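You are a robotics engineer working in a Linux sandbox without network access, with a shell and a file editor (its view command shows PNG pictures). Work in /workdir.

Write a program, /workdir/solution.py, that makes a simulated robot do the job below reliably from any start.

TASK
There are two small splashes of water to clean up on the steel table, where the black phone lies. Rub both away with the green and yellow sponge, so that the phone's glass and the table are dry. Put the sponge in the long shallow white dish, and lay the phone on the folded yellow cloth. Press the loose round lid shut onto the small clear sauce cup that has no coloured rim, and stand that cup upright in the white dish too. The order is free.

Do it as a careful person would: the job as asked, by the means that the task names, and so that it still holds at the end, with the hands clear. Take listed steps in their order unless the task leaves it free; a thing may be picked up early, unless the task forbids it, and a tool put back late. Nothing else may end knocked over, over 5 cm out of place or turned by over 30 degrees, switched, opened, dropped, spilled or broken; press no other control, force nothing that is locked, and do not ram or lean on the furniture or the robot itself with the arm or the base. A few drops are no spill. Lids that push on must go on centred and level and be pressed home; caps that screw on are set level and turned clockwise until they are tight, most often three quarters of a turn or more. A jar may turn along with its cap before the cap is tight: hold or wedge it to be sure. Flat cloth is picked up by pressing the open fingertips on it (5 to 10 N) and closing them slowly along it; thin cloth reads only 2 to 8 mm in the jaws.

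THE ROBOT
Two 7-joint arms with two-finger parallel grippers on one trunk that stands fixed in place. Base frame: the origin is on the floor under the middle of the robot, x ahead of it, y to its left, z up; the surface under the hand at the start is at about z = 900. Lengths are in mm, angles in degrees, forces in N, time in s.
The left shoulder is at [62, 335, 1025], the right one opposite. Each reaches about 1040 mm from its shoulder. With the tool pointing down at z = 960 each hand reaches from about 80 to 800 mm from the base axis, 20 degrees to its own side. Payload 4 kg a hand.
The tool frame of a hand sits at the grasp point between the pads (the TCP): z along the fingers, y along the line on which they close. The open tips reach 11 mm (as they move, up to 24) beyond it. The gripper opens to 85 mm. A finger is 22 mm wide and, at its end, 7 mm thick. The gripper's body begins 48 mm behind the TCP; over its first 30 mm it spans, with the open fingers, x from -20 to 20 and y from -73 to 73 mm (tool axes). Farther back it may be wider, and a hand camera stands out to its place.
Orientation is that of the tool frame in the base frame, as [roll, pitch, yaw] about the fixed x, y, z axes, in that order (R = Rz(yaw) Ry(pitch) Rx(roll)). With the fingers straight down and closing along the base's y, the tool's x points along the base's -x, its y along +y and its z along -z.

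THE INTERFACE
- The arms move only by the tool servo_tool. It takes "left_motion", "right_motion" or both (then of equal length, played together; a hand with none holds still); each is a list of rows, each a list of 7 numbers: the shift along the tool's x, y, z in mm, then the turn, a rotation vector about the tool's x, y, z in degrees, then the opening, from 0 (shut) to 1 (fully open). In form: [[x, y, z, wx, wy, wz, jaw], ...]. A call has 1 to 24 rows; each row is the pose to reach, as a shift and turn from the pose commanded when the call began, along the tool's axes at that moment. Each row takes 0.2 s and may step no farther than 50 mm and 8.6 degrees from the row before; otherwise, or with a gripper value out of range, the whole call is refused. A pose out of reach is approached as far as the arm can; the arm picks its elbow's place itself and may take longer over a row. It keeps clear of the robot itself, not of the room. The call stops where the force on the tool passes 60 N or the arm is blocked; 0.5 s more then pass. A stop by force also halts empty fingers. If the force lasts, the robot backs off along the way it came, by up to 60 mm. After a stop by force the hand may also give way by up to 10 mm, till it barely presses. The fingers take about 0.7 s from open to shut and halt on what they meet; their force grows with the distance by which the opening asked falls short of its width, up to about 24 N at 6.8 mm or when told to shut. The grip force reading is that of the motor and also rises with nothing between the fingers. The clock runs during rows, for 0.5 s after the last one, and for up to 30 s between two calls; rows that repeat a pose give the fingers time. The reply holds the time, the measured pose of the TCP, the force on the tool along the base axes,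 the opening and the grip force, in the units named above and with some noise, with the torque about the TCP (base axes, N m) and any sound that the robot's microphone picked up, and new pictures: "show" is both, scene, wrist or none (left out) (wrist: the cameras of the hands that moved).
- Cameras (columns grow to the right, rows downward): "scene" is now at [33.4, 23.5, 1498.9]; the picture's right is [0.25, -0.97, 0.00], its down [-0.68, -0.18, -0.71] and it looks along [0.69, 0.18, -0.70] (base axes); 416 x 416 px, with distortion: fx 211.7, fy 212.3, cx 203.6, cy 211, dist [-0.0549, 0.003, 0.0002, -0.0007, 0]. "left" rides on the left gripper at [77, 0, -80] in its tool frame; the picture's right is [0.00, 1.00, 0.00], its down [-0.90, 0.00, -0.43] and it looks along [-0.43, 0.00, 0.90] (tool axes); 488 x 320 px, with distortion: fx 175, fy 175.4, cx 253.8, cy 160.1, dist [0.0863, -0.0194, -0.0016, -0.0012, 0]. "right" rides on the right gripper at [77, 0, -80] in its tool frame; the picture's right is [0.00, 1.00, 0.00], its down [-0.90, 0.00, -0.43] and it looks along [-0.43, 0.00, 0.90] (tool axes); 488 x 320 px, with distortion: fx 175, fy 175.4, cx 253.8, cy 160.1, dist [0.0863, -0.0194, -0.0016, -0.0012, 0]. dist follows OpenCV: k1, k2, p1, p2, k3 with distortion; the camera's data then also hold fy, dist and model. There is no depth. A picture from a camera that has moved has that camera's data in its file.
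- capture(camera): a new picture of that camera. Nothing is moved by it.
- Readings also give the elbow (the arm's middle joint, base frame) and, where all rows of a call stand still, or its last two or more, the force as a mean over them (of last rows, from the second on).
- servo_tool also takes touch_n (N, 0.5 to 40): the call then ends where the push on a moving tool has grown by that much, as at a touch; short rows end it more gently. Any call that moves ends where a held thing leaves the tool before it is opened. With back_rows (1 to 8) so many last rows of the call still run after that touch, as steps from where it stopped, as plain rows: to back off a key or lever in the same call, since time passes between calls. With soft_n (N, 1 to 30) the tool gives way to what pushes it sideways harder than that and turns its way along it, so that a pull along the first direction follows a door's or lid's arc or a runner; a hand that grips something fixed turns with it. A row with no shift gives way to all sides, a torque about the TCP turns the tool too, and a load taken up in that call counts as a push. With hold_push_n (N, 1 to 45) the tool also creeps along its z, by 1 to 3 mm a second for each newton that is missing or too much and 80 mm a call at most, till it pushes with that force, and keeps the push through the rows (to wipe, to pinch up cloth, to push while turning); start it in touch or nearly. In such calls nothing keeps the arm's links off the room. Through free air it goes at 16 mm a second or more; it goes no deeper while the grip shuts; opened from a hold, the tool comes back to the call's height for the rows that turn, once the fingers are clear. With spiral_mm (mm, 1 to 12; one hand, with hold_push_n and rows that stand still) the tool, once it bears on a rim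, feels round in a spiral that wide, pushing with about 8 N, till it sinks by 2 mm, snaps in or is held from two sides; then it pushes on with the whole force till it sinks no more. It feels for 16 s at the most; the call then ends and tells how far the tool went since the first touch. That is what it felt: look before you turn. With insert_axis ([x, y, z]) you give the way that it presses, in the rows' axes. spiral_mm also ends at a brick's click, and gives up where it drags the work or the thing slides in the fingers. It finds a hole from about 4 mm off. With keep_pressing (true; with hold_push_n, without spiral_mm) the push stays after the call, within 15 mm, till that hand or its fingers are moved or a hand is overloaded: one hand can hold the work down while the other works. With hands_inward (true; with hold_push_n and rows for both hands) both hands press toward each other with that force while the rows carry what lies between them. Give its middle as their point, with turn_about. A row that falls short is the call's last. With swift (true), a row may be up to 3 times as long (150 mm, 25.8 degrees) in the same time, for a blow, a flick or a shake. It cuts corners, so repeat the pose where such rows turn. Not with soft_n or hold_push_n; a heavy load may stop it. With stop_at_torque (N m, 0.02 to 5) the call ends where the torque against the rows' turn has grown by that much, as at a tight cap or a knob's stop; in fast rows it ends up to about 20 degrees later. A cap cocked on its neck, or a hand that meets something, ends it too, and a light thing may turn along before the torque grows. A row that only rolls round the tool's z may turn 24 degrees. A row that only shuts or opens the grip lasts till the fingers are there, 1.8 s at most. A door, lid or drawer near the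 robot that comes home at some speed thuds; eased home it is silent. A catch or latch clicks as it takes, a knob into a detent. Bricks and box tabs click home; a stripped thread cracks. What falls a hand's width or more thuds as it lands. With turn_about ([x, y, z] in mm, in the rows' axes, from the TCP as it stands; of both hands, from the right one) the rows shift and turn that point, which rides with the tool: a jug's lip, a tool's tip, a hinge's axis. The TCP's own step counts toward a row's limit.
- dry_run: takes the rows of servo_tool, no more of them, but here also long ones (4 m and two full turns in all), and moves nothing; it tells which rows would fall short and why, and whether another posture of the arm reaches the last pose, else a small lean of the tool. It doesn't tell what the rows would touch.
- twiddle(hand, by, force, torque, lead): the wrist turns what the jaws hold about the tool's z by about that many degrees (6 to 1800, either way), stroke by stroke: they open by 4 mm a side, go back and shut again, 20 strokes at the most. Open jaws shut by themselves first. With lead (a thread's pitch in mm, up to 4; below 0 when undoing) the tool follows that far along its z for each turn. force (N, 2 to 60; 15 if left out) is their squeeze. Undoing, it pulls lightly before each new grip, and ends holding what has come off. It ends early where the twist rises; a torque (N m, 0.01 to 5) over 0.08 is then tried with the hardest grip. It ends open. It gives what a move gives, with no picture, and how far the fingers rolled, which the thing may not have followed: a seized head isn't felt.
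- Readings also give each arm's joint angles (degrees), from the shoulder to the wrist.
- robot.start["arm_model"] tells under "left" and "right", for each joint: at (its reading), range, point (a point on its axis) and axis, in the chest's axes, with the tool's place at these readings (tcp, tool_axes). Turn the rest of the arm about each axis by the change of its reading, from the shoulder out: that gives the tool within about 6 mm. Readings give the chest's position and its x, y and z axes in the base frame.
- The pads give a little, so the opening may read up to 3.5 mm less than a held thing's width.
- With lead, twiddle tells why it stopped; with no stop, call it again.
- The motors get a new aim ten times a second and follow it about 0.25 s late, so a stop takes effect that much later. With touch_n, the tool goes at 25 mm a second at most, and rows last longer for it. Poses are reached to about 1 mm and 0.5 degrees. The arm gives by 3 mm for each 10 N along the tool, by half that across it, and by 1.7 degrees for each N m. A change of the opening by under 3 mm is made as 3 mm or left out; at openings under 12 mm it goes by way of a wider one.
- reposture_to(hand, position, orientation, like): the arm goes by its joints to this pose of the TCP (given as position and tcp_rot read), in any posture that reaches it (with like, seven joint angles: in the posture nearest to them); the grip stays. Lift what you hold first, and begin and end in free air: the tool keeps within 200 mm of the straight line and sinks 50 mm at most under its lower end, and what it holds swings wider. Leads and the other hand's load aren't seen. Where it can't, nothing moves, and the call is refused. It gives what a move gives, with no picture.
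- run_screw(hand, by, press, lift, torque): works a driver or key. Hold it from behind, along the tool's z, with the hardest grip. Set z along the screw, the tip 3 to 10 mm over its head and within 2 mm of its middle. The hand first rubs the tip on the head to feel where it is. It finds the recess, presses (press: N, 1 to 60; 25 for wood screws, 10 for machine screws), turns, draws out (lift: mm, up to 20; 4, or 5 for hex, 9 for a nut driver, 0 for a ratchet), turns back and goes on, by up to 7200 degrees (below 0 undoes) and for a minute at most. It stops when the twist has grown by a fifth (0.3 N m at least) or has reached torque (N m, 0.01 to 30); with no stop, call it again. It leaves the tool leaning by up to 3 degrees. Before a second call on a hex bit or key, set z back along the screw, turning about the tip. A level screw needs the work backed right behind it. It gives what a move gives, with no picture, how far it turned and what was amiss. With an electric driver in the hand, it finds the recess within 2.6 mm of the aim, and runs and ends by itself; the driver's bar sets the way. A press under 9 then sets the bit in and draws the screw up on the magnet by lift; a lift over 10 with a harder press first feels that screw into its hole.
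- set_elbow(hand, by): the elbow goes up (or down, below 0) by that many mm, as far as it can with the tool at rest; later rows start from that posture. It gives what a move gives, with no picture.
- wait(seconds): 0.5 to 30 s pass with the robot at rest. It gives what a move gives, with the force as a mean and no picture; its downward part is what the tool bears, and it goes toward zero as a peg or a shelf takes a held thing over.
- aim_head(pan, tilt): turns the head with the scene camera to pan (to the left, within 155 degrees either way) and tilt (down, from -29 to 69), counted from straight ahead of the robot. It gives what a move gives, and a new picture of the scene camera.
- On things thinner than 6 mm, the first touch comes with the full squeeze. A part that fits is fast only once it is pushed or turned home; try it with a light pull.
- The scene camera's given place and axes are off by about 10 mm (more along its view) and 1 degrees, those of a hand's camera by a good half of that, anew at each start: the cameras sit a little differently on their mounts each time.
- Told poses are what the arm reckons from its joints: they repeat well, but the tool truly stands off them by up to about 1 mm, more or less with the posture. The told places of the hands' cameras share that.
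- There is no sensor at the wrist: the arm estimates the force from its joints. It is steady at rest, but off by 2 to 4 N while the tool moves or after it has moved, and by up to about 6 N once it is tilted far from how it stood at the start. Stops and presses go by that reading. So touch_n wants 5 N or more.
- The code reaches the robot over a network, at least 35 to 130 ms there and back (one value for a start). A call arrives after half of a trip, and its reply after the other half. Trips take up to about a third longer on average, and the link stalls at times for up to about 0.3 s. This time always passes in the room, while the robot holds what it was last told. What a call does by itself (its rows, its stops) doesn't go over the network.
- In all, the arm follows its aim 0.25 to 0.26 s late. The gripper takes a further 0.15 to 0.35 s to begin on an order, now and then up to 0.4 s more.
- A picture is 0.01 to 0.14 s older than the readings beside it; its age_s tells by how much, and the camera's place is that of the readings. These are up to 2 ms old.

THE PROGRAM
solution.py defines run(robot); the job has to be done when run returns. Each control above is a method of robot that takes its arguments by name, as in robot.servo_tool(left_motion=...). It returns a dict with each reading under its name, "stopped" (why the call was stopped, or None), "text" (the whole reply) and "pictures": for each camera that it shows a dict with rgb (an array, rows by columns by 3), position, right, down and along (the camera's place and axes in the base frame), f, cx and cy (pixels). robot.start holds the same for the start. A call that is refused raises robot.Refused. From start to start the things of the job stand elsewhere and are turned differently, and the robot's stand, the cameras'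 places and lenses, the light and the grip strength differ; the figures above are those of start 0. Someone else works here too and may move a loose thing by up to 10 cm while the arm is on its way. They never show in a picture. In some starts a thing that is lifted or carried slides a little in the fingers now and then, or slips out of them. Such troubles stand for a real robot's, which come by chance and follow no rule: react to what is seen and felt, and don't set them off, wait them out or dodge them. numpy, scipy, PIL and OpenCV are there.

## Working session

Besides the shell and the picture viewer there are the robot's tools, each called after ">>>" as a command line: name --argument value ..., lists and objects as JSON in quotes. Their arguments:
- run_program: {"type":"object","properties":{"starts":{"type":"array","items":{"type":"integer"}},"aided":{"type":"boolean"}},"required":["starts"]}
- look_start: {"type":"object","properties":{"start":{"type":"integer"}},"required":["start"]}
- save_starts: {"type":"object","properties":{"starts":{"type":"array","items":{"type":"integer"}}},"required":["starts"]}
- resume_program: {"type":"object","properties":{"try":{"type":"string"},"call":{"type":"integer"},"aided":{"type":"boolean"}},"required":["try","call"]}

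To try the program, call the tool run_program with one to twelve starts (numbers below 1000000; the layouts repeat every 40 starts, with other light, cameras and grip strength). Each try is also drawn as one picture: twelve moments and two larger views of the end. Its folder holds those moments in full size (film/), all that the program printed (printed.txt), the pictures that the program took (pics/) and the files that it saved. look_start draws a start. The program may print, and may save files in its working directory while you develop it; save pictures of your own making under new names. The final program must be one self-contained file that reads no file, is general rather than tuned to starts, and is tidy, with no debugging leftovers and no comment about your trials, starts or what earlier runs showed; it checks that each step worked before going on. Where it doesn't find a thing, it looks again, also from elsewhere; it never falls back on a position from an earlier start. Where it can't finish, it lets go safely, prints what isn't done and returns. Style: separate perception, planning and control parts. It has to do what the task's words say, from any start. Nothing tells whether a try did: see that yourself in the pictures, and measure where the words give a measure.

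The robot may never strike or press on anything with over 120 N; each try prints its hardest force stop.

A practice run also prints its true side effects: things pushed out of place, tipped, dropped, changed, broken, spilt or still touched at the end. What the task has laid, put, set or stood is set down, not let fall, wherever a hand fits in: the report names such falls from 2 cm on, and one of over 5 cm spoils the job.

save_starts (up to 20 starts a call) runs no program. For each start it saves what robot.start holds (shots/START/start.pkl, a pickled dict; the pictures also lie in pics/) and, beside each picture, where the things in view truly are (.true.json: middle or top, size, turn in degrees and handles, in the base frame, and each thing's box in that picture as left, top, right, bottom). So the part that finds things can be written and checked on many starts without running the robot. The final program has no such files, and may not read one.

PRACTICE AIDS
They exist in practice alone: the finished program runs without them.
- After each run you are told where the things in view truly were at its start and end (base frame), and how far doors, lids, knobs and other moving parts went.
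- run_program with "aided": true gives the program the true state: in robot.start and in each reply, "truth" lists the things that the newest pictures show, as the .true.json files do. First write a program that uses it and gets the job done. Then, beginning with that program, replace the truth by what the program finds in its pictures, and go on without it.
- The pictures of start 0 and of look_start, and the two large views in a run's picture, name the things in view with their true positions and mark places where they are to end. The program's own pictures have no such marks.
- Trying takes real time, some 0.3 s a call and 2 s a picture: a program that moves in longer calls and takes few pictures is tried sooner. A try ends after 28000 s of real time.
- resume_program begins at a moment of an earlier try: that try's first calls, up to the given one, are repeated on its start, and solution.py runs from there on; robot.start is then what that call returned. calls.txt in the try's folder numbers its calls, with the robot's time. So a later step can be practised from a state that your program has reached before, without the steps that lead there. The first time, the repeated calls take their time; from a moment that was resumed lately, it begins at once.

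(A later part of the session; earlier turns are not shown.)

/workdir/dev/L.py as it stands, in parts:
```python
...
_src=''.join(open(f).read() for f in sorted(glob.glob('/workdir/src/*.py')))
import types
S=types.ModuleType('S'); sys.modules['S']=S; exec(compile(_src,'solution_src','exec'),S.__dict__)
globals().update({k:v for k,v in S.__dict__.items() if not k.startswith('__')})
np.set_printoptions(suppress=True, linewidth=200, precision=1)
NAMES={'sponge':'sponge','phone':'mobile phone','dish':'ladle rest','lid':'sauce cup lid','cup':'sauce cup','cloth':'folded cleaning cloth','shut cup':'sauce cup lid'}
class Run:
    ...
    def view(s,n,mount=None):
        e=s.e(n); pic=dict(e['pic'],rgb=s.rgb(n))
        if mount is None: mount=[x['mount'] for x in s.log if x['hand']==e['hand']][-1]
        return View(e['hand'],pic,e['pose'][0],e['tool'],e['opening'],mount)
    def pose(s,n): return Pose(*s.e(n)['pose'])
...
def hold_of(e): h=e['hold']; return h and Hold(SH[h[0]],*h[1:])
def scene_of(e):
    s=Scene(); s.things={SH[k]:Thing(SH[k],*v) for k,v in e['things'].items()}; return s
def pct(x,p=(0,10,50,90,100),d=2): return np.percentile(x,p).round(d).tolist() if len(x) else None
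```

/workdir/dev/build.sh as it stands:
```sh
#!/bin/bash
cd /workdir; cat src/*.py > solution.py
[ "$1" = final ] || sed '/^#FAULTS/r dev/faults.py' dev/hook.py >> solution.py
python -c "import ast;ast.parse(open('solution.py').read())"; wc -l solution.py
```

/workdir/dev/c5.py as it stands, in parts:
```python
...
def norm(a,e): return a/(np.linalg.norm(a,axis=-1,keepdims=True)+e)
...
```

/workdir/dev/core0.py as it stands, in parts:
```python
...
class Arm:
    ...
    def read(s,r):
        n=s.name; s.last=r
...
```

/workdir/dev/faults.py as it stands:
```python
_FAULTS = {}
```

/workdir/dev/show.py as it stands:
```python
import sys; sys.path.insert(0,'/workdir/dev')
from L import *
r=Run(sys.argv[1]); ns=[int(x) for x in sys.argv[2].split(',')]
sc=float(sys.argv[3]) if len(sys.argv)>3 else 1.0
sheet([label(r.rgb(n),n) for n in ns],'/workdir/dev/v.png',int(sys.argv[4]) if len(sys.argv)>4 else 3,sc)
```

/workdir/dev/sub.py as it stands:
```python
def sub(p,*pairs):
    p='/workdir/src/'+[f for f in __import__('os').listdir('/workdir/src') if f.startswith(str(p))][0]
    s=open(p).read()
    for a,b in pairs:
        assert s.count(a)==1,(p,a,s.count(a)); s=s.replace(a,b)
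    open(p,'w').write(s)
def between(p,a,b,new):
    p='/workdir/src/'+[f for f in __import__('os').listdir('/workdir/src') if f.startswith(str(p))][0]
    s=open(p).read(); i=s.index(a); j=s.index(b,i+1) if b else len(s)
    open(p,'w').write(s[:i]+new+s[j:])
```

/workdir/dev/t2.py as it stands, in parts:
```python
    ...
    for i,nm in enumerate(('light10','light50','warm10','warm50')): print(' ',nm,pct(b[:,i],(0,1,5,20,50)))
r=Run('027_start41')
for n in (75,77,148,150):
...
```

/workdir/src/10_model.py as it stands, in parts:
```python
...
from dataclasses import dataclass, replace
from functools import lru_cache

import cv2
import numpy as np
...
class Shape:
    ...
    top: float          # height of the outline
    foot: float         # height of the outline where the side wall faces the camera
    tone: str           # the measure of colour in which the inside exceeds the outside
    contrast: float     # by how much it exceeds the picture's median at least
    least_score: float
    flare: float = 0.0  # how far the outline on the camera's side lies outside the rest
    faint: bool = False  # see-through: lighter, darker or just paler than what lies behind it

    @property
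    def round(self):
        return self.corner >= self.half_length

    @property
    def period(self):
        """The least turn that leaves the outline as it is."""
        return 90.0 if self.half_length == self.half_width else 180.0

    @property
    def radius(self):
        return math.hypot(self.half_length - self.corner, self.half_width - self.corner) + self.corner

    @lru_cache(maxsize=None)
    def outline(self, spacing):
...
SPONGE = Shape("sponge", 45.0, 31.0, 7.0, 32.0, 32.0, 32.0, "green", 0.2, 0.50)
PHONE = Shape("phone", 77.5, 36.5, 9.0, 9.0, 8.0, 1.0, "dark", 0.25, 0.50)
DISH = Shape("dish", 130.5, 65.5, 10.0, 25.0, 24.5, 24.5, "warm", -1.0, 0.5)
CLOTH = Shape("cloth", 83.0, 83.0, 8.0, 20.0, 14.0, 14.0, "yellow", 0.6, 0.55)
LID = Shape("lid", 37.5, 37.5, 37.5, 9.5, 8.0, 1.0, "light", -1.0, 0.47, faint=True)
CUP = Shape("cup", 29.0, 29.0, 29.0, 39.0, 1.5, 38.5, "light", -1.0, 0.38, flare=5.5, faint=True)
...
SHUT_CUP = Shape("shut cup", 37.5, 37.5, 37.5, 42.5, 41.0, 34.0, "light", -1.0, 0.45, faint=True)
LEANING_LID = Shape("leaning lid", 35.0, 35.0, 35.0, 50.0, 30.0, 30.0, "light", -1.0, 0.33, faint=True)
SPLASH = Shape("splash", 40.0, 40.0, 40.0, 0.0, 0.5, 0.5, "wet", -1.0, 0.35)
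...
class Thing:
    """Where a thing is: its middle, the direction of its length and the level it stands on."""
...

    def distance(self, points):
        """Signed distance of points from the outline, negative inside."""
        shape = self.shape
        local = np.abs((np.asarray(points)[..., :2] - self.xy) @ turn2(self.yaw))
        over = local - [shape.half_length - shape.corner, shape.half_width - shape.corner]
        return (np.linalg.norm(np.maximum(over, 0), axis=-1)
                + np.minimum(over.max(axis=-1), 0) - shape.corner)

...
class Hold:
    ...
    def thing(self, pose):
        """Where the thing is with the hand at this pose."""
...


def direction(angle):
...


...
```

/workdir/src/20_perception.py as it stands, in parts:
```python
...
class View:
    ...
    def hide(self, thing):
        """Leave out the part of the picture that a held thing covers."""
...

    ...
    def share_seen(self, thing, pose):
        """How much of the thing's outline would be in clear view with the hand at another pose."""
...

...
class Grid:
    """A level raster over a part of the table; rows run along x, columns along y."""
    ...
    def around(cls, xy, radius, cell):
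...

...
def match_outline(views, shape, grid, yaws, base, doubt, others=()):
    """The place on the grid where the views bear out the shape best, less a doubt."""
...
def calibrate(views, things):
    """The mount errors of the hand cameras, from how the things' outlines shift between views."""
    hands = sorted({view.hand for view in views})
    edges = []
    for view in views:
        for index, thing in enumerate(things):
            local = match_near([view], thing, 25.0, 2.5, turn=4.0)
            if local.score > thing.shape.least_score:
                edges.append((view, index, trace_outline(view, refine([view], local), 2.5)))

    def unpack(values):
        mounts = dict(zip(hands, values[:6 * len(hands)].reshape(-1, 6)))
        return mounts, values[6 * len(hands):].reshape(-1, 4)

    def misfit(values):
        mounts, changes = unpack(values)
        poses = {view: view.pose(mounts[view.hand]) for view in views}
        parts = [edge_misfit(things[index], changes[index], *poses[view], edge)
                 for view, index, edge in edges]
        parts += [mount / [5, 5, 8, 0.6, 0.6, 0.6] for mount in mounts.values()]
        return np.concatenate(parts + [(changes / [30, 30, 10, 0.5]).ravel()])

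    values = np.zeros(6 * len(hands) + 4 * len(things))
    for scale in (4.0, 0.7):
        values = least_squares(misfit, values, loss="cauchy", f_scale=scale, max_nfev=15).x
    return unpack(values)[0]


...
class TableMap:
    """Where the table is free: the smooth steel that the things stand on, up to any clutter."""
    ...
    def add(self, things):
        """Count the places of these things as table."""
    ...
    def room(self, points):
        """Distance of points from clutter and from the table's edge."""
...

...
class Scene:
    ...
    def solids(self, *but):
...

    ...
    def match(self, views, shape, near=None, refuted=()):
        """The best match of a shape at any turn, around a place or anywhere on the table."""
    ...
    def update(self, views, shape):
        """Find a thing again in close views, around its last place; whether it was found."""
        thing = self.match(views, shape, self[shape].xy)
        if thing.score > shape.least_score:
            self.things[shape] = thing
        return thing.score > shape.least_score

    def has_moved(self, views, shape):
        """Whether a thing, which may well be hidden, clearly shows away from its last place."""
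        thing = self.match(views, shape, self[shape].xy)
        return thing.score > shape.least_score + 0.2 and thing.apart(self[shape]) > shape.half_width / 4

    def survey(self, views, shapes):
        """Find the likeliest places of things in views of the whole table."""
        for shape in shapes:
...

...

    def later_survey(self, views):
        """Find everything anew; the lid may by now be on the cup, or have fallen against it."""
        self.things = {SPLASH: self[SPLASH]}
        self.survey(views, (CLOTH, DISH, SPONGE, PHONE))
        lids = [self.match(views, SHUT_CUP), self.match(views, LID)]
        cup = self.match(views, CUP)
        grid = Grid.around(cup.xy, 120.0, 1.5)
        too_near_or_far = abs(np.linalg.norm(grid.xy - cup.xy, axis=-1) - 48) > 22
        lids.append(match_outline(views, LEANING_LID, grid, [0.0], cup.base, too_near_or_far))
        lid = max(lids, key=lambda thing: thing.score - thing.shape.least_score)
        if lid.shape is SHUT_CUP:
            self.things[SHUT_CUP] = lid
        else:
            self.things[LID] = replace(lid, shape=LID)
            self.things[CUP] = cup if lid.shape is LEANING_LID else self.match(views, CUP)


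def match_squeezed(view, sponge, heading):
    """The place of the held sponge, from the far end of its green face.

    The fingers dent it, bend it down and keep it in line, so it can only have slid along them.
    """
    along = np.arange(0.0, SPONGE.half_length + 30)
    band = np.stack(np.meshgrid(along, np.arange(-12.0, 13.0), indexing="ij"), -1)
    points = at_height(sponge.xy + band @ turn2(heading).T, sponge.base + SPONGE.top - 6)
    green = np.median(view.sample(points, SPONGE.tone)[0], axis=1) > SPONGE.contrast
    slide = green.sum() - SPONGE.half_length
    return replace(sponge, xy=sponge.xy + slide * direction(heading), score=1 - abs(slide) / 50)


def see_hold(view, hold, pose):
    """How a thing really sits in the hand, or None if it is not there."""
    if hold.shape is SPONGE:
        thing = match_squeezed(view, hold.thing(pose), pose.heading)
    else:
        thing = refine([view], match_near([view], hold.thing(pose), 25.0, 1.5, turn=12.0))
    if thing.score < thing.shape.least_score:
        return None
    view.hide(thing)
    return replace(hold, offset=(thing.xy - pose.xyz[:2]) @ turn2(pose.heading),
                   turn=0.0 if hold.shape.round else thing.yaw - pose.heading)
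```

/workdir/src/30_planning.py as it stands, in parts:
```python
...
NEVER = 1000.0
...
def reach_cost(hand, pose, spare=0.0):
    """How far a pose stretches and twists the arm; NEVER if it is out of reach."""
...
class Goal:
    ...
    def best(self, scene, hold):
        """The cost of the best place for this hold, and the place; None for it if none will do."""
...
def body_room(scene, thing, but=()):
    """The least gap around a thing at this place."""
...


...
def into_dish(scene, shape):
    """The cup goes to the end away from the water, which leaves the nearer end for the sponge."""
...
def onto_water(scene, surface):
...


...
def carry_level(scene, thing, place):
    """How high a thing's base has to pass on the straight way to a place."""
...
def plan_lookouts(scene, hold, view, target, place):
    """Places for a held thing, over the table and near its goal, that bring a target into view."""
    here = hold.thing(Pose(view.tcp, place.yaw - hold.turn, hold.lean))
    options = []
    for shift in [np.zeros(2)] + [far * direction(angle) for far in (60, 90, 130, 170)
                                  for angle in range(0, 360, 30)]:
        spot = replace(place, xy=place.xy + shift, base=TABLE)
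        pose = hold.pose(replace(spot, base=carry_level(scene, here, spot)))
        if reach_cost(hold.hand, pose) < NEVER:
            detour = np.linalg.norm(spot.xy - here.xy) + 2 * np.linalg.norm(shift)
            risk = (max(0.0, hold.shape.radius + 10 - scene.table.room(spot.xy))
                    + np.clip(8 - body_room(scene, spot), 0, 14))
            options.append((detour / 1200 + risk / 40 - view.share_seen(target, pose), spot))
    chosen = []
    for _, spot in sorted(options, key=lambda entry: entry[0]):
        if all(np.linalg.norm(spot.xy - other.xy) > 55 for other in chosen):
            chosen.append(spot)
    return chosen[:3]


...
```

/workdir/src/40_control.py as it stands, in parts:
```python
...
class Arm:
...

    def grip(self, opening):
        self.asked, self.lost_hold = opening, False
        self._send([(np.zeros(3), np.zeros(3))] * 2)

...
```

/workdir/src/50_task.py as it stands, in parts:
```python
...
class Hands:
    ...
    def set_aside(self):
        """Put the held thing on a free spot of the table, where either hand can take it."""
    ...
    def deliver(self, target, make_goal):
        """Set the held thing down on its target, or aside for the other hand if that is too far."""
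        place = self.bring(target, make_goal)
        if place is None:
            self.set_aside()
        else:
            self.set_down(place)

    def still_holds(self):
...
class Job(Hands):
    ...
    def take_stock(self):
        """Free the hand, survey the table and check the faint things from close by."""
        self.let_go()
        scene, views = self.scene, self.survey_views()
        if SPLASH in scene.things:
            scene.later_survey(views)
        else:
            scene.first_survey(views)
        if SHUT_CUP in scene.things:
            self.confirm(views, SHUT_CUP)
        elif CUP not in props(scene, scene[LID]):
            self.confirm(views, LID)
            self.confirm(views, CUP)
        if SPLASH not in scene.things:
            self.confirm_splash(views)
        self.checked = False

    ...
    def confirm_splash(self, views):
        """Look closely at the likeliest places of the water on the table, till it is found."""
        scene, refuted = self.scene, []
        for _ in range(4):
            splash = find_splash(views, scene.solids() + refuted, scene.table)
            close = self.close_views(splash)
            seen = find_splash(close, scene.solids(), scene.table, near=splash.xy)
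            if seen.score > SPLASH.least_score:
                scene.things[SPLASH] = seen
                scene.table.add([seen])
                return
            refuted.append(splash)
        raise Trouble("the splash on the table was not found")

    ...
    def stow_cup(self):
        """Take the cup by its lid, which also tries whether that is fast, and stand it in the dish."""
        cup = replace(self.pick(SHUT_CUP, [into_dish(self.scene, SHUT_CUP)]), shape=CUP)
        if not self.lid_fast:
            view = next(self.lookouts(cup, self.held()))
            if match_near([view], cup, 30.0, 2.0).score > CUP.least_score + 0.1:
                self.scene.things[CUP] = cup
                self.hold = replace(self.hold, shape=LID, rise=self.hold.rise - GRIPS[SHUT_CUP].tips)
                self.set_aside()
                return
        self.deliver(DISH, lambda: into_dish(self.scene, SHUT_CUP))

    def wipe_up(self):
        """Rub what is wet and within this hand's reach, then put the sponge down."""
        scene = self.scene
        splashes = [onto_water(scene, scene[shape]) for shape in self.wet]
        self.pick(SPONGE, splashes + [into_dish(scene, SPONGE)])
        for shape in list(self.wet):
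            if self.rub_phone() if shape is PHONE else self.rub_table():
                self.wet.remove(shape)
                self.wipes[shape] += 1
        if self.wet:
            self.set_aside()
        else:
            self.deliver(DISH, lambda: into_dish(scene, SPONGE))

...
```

```bash
cd /workdir; cat > dev/t3.py <<'E'
import sys; sys.path.insert(0,'/workdir/dev')
from L import *
C=float(sys.argv[1]); object.__setattr__(DISH,'contrast',C)
out=[]
for d in sorted(glob.glob('/workdir/runs/02[127]_*')):
    r=Run(os.path.basename(d))
    for k,e in enumerate(r.log):
        if not ('bring' in e['ctx'] or 'check' in e['ctx']): continue
        tr=e['truth'].get('ladle rest')
        sc=scene_of(e); last=scene_of(r.log[-1])
        if not tr or DISH not in last.things or np.linalg.norm(last[DISH].xy-tr['centre'][:2])>6: continue
        v=r.view(e['n']); h=hold_of(e)
        if h and h.shape not in (SPONGE,SHUT_CUP): continue
        if h: see_hold(v,h,r.pose(e['n'])) or v.hide(h.thing(r.pose(e['n'])))
        th=last[DISH]; sh=v.share_seen(th,r.pose(e['n']))
        if sh<0.15 or np.linalg.norm(th.xy-v.origin[:2])>230: continue
        m=sc.match([v],DISH,th.xy)
        out.append((sh,m.score,np.linalg.norm(m.xy-tr['centre'][:2]),int(d.split('start')[1]),e['n']))
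a=np.array(out)
for lo,hi in ((.15,.3),(.3,.4),(.4,.5),(.5,.65),(.65,1.1)):
    b=a[(a[:,0]>=lo)&(a[:,0]<hi)]
    ok=b[:,1]>0.5
    print(C,lo,hi,len(b),'score',pct(b[:,1],(0,10,50)),'found',ok.sum(),'found&wrong',[(int(x[3]),int(x[4]),round(x[1],2),round(x[2])) for x in b[ok&(b[:,2]>6)]])
E
(python dev/t3.py -1 > /tmp/a.txt &  python dev/t3.py 0.02 > /tmp/b.txt; wait); cat /tmp/a.txt /tmp/b.txt
```

```text
-1.0 0.15 0.3 13 score [0.31, 0.34, 0.4] found 0 found&wrong []
-1.0 0.3 0.4 13 score [0.5, 0.52, 0.57] found 12 found&wrong [(25, 80, np.float64(0.58), 87), (47, 145, np.float64(0.55), 8), (50, 80, np.float64(0.56), 7)]
-1.0 0.4 0.5 23 score [0.59, 0.64, 0.7] found 23 found&wrong []
-1.0 0.5 0.65 65 score [0.54, 0.63, 0.82] found 65 found&wrong [(29, 76, np.float64(0.58), 6), (41, 75, np.float64(0.65), 38), (42, 75, np.float64(0.54), 11), (42, 77, np.float64(0.66), 10), (67, 144, np.float64(0.83), 6)]
-1.0 0.65 1.1 123 score [0.5, 0.73, 0.88] found 123 found&wrong []Traceback (most recent call last):
  File "/workdir/dev/t3.py", line 17, in <module>
    m=sc.match([v],DISH,th.xy)
  File "solution_src", line 648, in match
KeyError: Shape(name='dish', half_length=130.5, half_width=65.5, corner=10.0, height=25.0, top=24.5, foot=24.5, tone='warm', contrast=0.02, least_score=0.5, flare=0.0, faint=False)
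```

```bash
cd /workdir; python - <<'E'
s=open('dev/L.py').read()
s=s.replace("import types\n","import types\nfor _p in filter(None,os.environ.get('SUB','').split(';;')):\n    _a,_b=_p.split('=>'); assert _src.count(_a)==1,_a; _src=_src.replace(_a,_b)\n",1)
open('dev/L.py','w').write(s)
s=open('dev/t3.py').read().replace("C=float(sys.argv[1]); object.__setattr__(DISH,'contrast',C)","C=DISH.contrast").replace("round(x[1],2)","round(float(x[1]),2)")
open('dev/t3.py','w').write(s)
E
(SUB='"warm", -1.0=>"warm", 0.02' python dev/t3.py > /tmp/a.txt & SUB='"warm", -1.0=>"warm", -0.03' python dev/t3.py > /tmp/b.txt; wait); cat /tmp/a.txt /tmp/b.txt; grep -h 'match -> dish' runs/027_start42/trace.txt | cut -c1-120; python dev/show.py 027_start42 75,77 1 2
```

```text
0.02 0.15 0.3 13 score [0.29, 0.31, 0.35] found 0 found&wrong []
0.02 0.3 0.4 13 score [0.46, 0.5, 0.56] found 11 found&wrong [(47, 145, 0.55, 8), (50, 80, 0.56, 7)]
0.02 0.4 0.5 23 score [0.59, 0.64, 0.7] found 23 found&wrong []
0.02 0.5 0.65 65 score [0.54, 0.63, 0.82] found 65 found&wrong [(29, 76, 0.58, 6), (42, 75, 0.54, 11), (42, 77, 0.66, 10), (67, 144, 0.83, 6)]
0.02 0.65 1.1 123 score [0.5, 0.73, 0.88] found 123 found&wrong []
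-0.03 0.15 0.3 13 score [0.29, 0.31, 0.38] found 0 found&wrong []
-0.03 0.3 0.4 13 score [0.5, 0.52, 0.56] found 12 found&wrong [(25, 80, 0.51, 87), (47, 145, 0.55, 8), (50, 80, 0.56, 7)]
-0.03 0.4 0.5 23 score [0.59, 0.64, 0.7] found 23 found&wrong []
-0.03 0.5 0.65 65 score [0.54, 0.63, 0.82] found 65 found&wrong [(29, 76, 0.58, 6), (42, 75, 0.54, 11), (42, 77, 0.66, 10), (67, 144, 0.83, 6)]
-0.03 0.65 1.1 123 score [0.5, 0.73, 0.88] found 123 found&wrong []
 25   42.5      match -> dish [548.1 201.2] yaw 90 base 900.0 s=0.83 err [-1.9  1.2] z 912.0 tilt 0
 75  144.2      match -> dish [548.6 210.7] yaw 90 base 900.0 s=0.55 err [-1.4 10.7] z 912.0 tilt 0
 77  146.4      match -> dish [548.4 209.3] yaw 90 base 900.0 s=0.66 err [-1.6  9.3] z 912.0 tilt 0
 79  148.1        match -> dish [548.2 199.5] yaw 90 base 900.0 s=0.56 err [-1.8 -0.5] z 912.0 tilt 0
146  281.7      match -> dish [556.1 200.7] yaw 90 base 900.0 s=0.84 err [6.1 0.7] z 912.0 tilt 0
148  283.0      match -> dish [548.7 200.6] yaw 90 base 900.0 s=0.68 err [-1.3  0.6] z 912.0 tilt 0
150  284.3        match -> dish [555.5 200.7] yaw 90 base 900.0 s=0.85 err [5.5 0.7] z 912.0 tilt 0
191  332.5    match -> dish [596.9 244.6] yaw 134 base 900.0 s=0.37 err [46.9 44.6] z 912.0 tilt 0
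195  343.9      match -> dish [548.6 200.2] yaw 90 base 900.0 s=0.86 err [-1.4  0.2] z 912.0 tilt 0
```

View /workdir/dev/v.png

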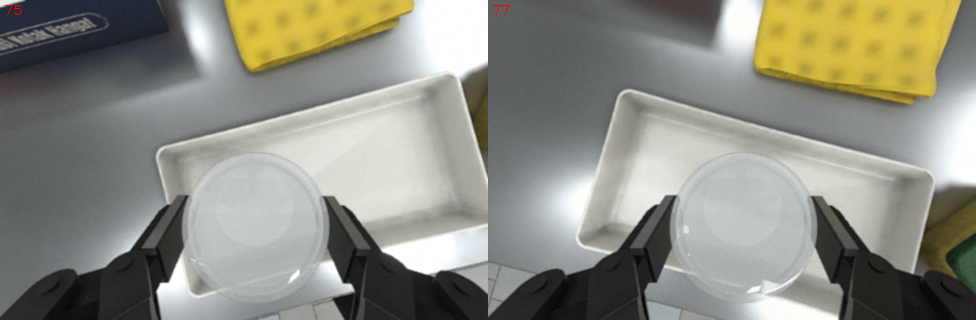

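```bash
cd /workdir; python - <<'E'
import sys; sys.path.insert(0,'dev')
from sub import *
sub('10',('"warm", -1.0, 0.5)','"warm", 0.02, 0.5)'))
between('20','    def later_survey(self, views):','def match_squeezed','''    def later_survey(self, views, lid_fast):
        """Find everything anew.  The faint shut cup is first sought where it was left."""
        shut_cup = self.things.get(SHUT_CUP)
        self.things = {SPLASH: self[SPLASH]}
        self.survey(views, (CLOTH, DISH, SPONGE, PHONE))
        if lid_fast:
            self.things[SHUT_CUP] = shut_cup or self.match(views, SHUT_CUP)
        else:
            self._find_lid(views)

    def _find_lid(self, views):
        """A lid that is not fast may lie on the cup, apart from it, or against it."""
        shut_cup, lid, cup = (self.match(views, shape) for shape in (SHUT_CUP, LID, CUP))
        grid = Grid.around(cup.xy, 120.0, 1.5)
        too_near_or_far = abs(np.linalg.norm(grid.xy - cup.xy, axis=-1) - 48) > 22
        leaning = match_outline(views, LEANING_LID, grid, [0.0], cup.base, too_near_or_far)
        self.things[LID] = lid
        cup_apart = self.match(views, CUP)
        del self.things[LID]
        _, things = max((shut_cup.margin, [shut_cup]),
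                        (min(lid.margin, cup_apart.margin + 0.1), [lid, cup_apart]),
                        (leaning.margin, [replace(leaning, shape=LID), cup]), key=lambda case: case[0])
        self.things.update({thing.shape: thing for thing in things})


''')
sub('10',('''    def distance(self, points):
        """Signed''','''    @property
    def margin(self):
        """By how much its score passes what it takes to count as seen."""
        return self.score - self.shape.least_score

    def distance(self, points):
        """Signed'''))
sub('20',
('if local.score > thing.shape.least_score:','if local.margin > 0:'),
('''        if thing.score > shape.least_score:
            self.things[shape] = thing
        return thing.score > shape.least_score
''','''        if thing.margin > 0:
            self.things[shape] = thing
        return thing.margin > 0
'''),
('thing.score > shape.least_score + 0.2 and','thing.margin > 0.2 and'),
('if thing.score < thing.shape.least_score:','if thing.margin < 0:'))
sub('50',
('scene.later_survey(views)','scene.later_survey(views, self.lid_fast)'),
('seen.score > SPLASH.least_score','seen.margin > 0'),
('.score > CUP.least_score + 0.1:','.margin > 0.1:'),
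('''                self.set_aside()
                return
        self.deliver(DISH''','''                self.set_aside()
                return
            self.lid_fast = True
        self.deliver(DISH'''))
between('30','    options = []\n    for shift in [np.zeros(2)]','    chosen = []','''    shifts = [far * direction(angle) for far in (60, 90, 130, 170) for angle in range(0, 360, 30)]
    options = []
    for shift, turn in product([np.zeros(2)] + shifts, (0, -40, 40, -80, 80)):
        spot = Thing(place.shape, place.xy + shift, place.yaw + turn)
        pose = hold.pose(replace(spot, base=carry_level(scene, here, spot)))
        if reach_cost(hold.hand, pose) < NEVER:
            detour = np.linalg.norm(spot.xy - here.xy) + 2 * np.linalg.norm(shift) + 4 * abs(turn)
            risk = (max(0.0, hold.shape.radius + 10 - scene.table.room(spot.xy))
                    + np.clip(8 - body_room(scene, spot), 0, 14))
            options.append((detour / 1200 + risk / 40 - view.share_seen(target, pose), spot))
''')
sub('10',('from functools import lru_cache\n','from functools import lru_cache\nfrom itertools import product\n'))
E
cat > dev/t4.py <<'E'
import sys,time; sys.path.insert(0,'/workdir/dev')
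from L import *
for name,ns in (('027_start41',(73,143)),('027_start47',None),('027_start50',None)):
    r=Run(name); views=[r.view(e['n']) for e in r.log[:10]]
    s0=scene_of(r.log[11]); table=TableMap(views,s0.solids()); table.add(s0.solids())
    for k,e in enumerate(r.log[:-1]):
        nx=r.log[k+1]
        if not e['hold'] or 'bring' in e['ctx'] or 'bring' not in nx['ctx']: continue
        sc=scene_of(e); sc.table=table; v=r.view(e['n']); h=see_hold(v,hold_of(e),r.pose(e['n']))
        tg,goal={LID:(CUP,onto_cup),SHUT_CUP:(DISH,lambda s:into_dish(s,SHUT_CUP)),PHONE:(CLOTH,onto_cloth),SPONGE:(PHONE,lambda s:onto_water(s,s[PHONE])) if 'rub_phone' in nx['ctx'] else (DISH,lambda s:into_dish(s,SPONGE))}[h.shape]
        place=goal(sc).best(sc,h)[1]
        if place is None: continue
        t=time.time(); sp=plan_lookouts(sc,h,v,sc[tg],place); t=time.time()-t
        print(name,e['n'],h.shape.name,tg.name,[((s.xy-place.xy).round().tolist(),round(s.yaw-place.yaw),round(float(v.share_seen(sc[tg],h.pose(replace(s,base=carry_level(sc,s,s))))),2)) for s in sp],round(t,2))
E
python dev/t4.py
```

```text
027_start41 48 lid cup [([0.0, 90.0], 0, 1.0), ([-78.0, 45.0], 0, 1.0), ([65.0, 113.0], -40, 1.0)] 0.25
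027_start41 73 shut cup dish [([60.0, 0.0], 0, 0.53), ([65.0, -113.0], 40, 0.5), ([30.0, -52.0], 40, 0.74)] 0.33
027_start41 96 sponge phone [([-65.0, 113.0], 0, 1.0), ([0.0, 170.0], 0, 1.0), ([-113.0, 65.0], 0, 0.84)] 0.19
027_start41 108 sponge phone [([-65.0, 113.0], 0, 1.0), ([0.0, 170.0], 0, 1.0), ([-113.0, 65.0], 0, 0.84)] 0.21
027_start41 144 sponge dish [([-85.0, -147.0], 40, 0.56), ([0.0, 0.0], 0, 0.21), ([0.0, -130.0], 40, 0.45)] 0.3
027_start41 368 sponge dish [([-65.0, -113.0], 0, 0.47), ([-30.0, -52.0], 80, 0.73), ([0.0, -130.0], 0, 0.23)] 0.4
027_start41 538 phone cloth [([0.0, -170.0], 0, 0.63), ([-85.0, -147.0], -40, 0.73), ([-147.0, -85.0], 40, 0.76)] 0.22
027_start47 45 lid cup [([0.0, -130.0], 0, 1.0), ([-78.0, 45.0], 0, 0.92), ([113.0, -65.0], 40, 1.0)] 0.34
027_start47 74 shut cup dish [([-45.0, -78.0], 0, 0.64), ([0.0, 0.0], -40, 0.6), ([-60.0, 0.0], 0, 0.69)] 0.39
027_start47 94 sponge phone [([-85.0, 147.0], 0, 0.96), ([0.0, 130.0], -40, 1.0), ([-113.0, 65.0], 0, 0.77)] 0.28
027_start47 106 sponge phone [([-65.0, 113.0], 0, 0.93), ([0.0, 130.0], -40, 1.0), ([-113.0, 65.0], 0, 0.77)] 0.28
027_start47 142 sponge dish [([0.0, 0.0], -40, 0.58), ([65.0, -113.0], 0, 0.44), ([113.0, -65.0], 0, 0.41)] 0.28
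027_start47 175 phone cloth [([0.0, -170.0], 0, 0.64), ([-78.0, -45.0], 0, 0.76), ([-147.0, -85.0], 40, 0.64)] 0.21
027_start50 45 lid cup [([-65.0, -113.0], 0, 1.0), ([-147.0, 85.0], 0, 1.0), ([0.0, -90.0], 40, 0.88)] 0.29
027_start50 75 shut cup dish [([0.0, -60.0], 0, 0.58), ([0.0, 0.0], -40, 0.57), ([-52.0, -30.0], 0, 0.74)] 0.38
027_start50 96 sponge phone [([-65.0, 113.0], 0, 1.0), ([-113.0, 65.0], 0, 0.89), ([0.0, 130.0], 0, 0.7)] 0.23
027_start50 108 sponge phone [([-65.0, 113.0], 0, 1.0), ([-113.0, 65.0], 0, 0.91), ([0.0, 130.0], 0, 0.7)] 0.27
027_start50 144 sponge dish [([0.0, 0.0], 0, 0.47), ([-52.0, -30.0], 0, 0.7), ([-52.0, 30.0], 0, 0.73)] 0.23
027_start50 177 phone cloth [([0.0, -170.0], 0, 0.65), ([-78.0, -45.0], 0, 0.76), ([-85.0, -147.0], -40, 0.5)] 0.18
```

```bash
cd /workdir; python - <<'E'
import sys; sys.path.insert(0,'dev')
from sub import *
sub('30',('''            options.append((detour / 1200 + risk / 40 - view.share_seen(target, pose), spot))
''','''            share = view.share_seen(target, pose)
            options.append((detour / 1200 + risk / 40 - share + 3 * max(0.0, 0.5 - share), spot))
'''))
E
python dev/t4.py | grep dish
cat > solution.py <<'E'
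def run(robot):
    print(robot.start['right_opening'], robot.start['right_gripper_force'], robot.start['right_force'])
    for k in range(3):
        r = robot.wait(seconds=0.7); print(r['right_opening'], r['right_gripper_force'], r['right_force'])
    robot.capture(camera='right')
    r = robot.servo_tool(right_motion=[[0,0,-10*k,0,0,0,44/85] for k in range(1,4)]); print(r['right_opening'], r['right_gripper_force'], r['right_force'])
    robot.capture(camera='right')
    r = robot.servo_tool(right_motion=[[0,0,10*k,0,0,0,44/85] for k in range(1,4)])
    r = robot.servo_tool(right_motion=[[0,0,0,0,0,0,1]]*2)
E
```

```text
027_start41 73 shut cup dish [([60.0, 0.0], 0, 0.53), ([65.0, -113.0], 40, 0.5), ([30.0, -52.0], 40, 0.74)] 0.23
027_start41 144 sponge dish [([-85.0, -147.0], 40, 0.56), ([-45.0, -78.0], 80, 0.81), ([0.0, -130.0], 80, 0.51)] 0.23
027_start41 368 sponge dish [([-65.0, -113.0], 0, 0.47), ([-30.0, -52.0], 80, 0.73), ([-52.0, 30.0], -40, 0.56)] 0.35
027_start47 74 shut cup dish [([-45.0, -78.0], 0, 0.64), ([0.0, 0.0], -40, 0.6), ([-60.0, 0.0], 0, 0.69)] 0.25
027_start47 142 sponge dish [([0.0, 0.0], -40, 0.58), ([60.0, 0.0], 0, 0.55), ([113.0, -65.0], 40, 0.51)] 0.18
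027_start50 75 shut cup dish [([0.0, -60.0], 0, 0.58), ([0.0, 0.0], -40, 0.57), ([-52.0, -30.0], 0, 0.74)] 0.21
027_start50 144 sponge dish [([0.0, 0.0], 40, 0.62), ([-52.0, -30.0], 0, 0.7), ([-52.0, 30.0], 0, 0.73)] 0.15
```

>>> resume_program --try "027_start40" --call 93

```text
start 40: the program ran to its end; ended at 182 s after 8 calls; force stops 0; side effects: none; picture: runs/028_start40/film.png
truly, at the start (base frame, mm): sponge middle [489.0, 93.0, 916.0]; ladle rest top [548.0, 311.0, 904.0], turned 27.0 degrees; sauce cup middle [674.0, -34.0, 920.0], turned 93.0 degrees; ladle rest middle [548.0, 311.0, 912.0], turned 27.0 degrees; mobile phone middle [781.0, -188.0, 904.0], turned 19.0 degrees; folded cleaning cloth middle [780.0, 155.0, 910.0], turned -90.0 degrees; lid side flap middle [640.0, -332.0, 933.0], turned to 15.7 degrees (shut 104.0, open 0.0); box lid middle [616.0, -444.0, 916.0], turned to 7.8 degrees (shut 98.0, open 0.0)
truly, at the end (base frame, mm): sponge middle [487.0, 93.0, 916.0]; ladle rest top [548.0, 311.0, 904.0], turned 27.0 degrees; sauce cup middle [522.0, 362.0, 924.0], turned 150.0 degrees; ladle rest middle [548.0, 311.0, 912.0], turned 27.0 degrees; mobile phone middle [781.0, -188.0, 904.0], turned 19.0 degrees; folded cleaning cloth middle [780.0, 155.0, 910.0], turned -90.0 degrees; sauce cup lid middle [522.0, 362.0, 942.0], turned -17.0 degrees; rice meal box middle [785.0, 395.0, 929.0], turned -88.0 degrees; lid side flap middle [873.0, 275.0, 1016.0], turned to -0.0 degrees (shut 101.0, open 0.0)
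truly, parts that move: lid side flap turns from 104 (shut) to 0 (open) degrees: 15.7 at the start, 15.7 to 15.7 on the way, 15.7 at the end; box lid turns from 98 (shut) to 0 (open) degrees: 7.8 at the start, 7.8 to 7.8 on the way, 7.8 at the end; box lid turns from 98 (shut) to 0 (open) degrees: 98.4 at the start, 98.4 to 98.4 on the way, 98.4 at the end; box lid turns from 98 (shut) to 0 (open) degrees: 7.8 at the start, 7.8 to 7.8 on the way, 7.8 at the end; lid side flap turns from 104 (shut) to 0 (open) degrees: 15.7 at the start, 15.7 to 15.7 on the way, 15.7 at the end; box lid turns from 98 (shut) to 0 (open) degrees: 9.8 at the start, 9.8 to 9.8 on the way, 9.8 at the end; lid side flap turns from 104 (shut) to 0 (open) degrees: 1.3 at the start, 1.3 to 1.3 on the way, 1.3 at the end; corner tab turns from 89 (shut) to 0 (open) degrees: 0 at the start, 0 to 0 on the way, 0 at the end
37.5 7.4 [-0.9, 0.9, 7.5]
45.5 5.8 [-0.6, 1.1, 7.0]
45.5 5.4 [-0.5, 1.1, 6.8]
45.5 6.0 [-0.6, 1.2, 6.7]
45.3 4.2 [0.8, 0.3, -0.1]
```

```bash
cd /workdir; python - <<'E'
import sys; sys.path.insert(0,'dev')
from sub import *
sub('40',('''    def grip(self, opening):
''','''    def grip(self, opening):
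        """Move the fingers, and give them time to come to rest."""
'''),('np.zeros(3))] * 2)','np.zeros(3))] * 7)'))
E
dev/build.sh
```

```text
1762 solution.py
```

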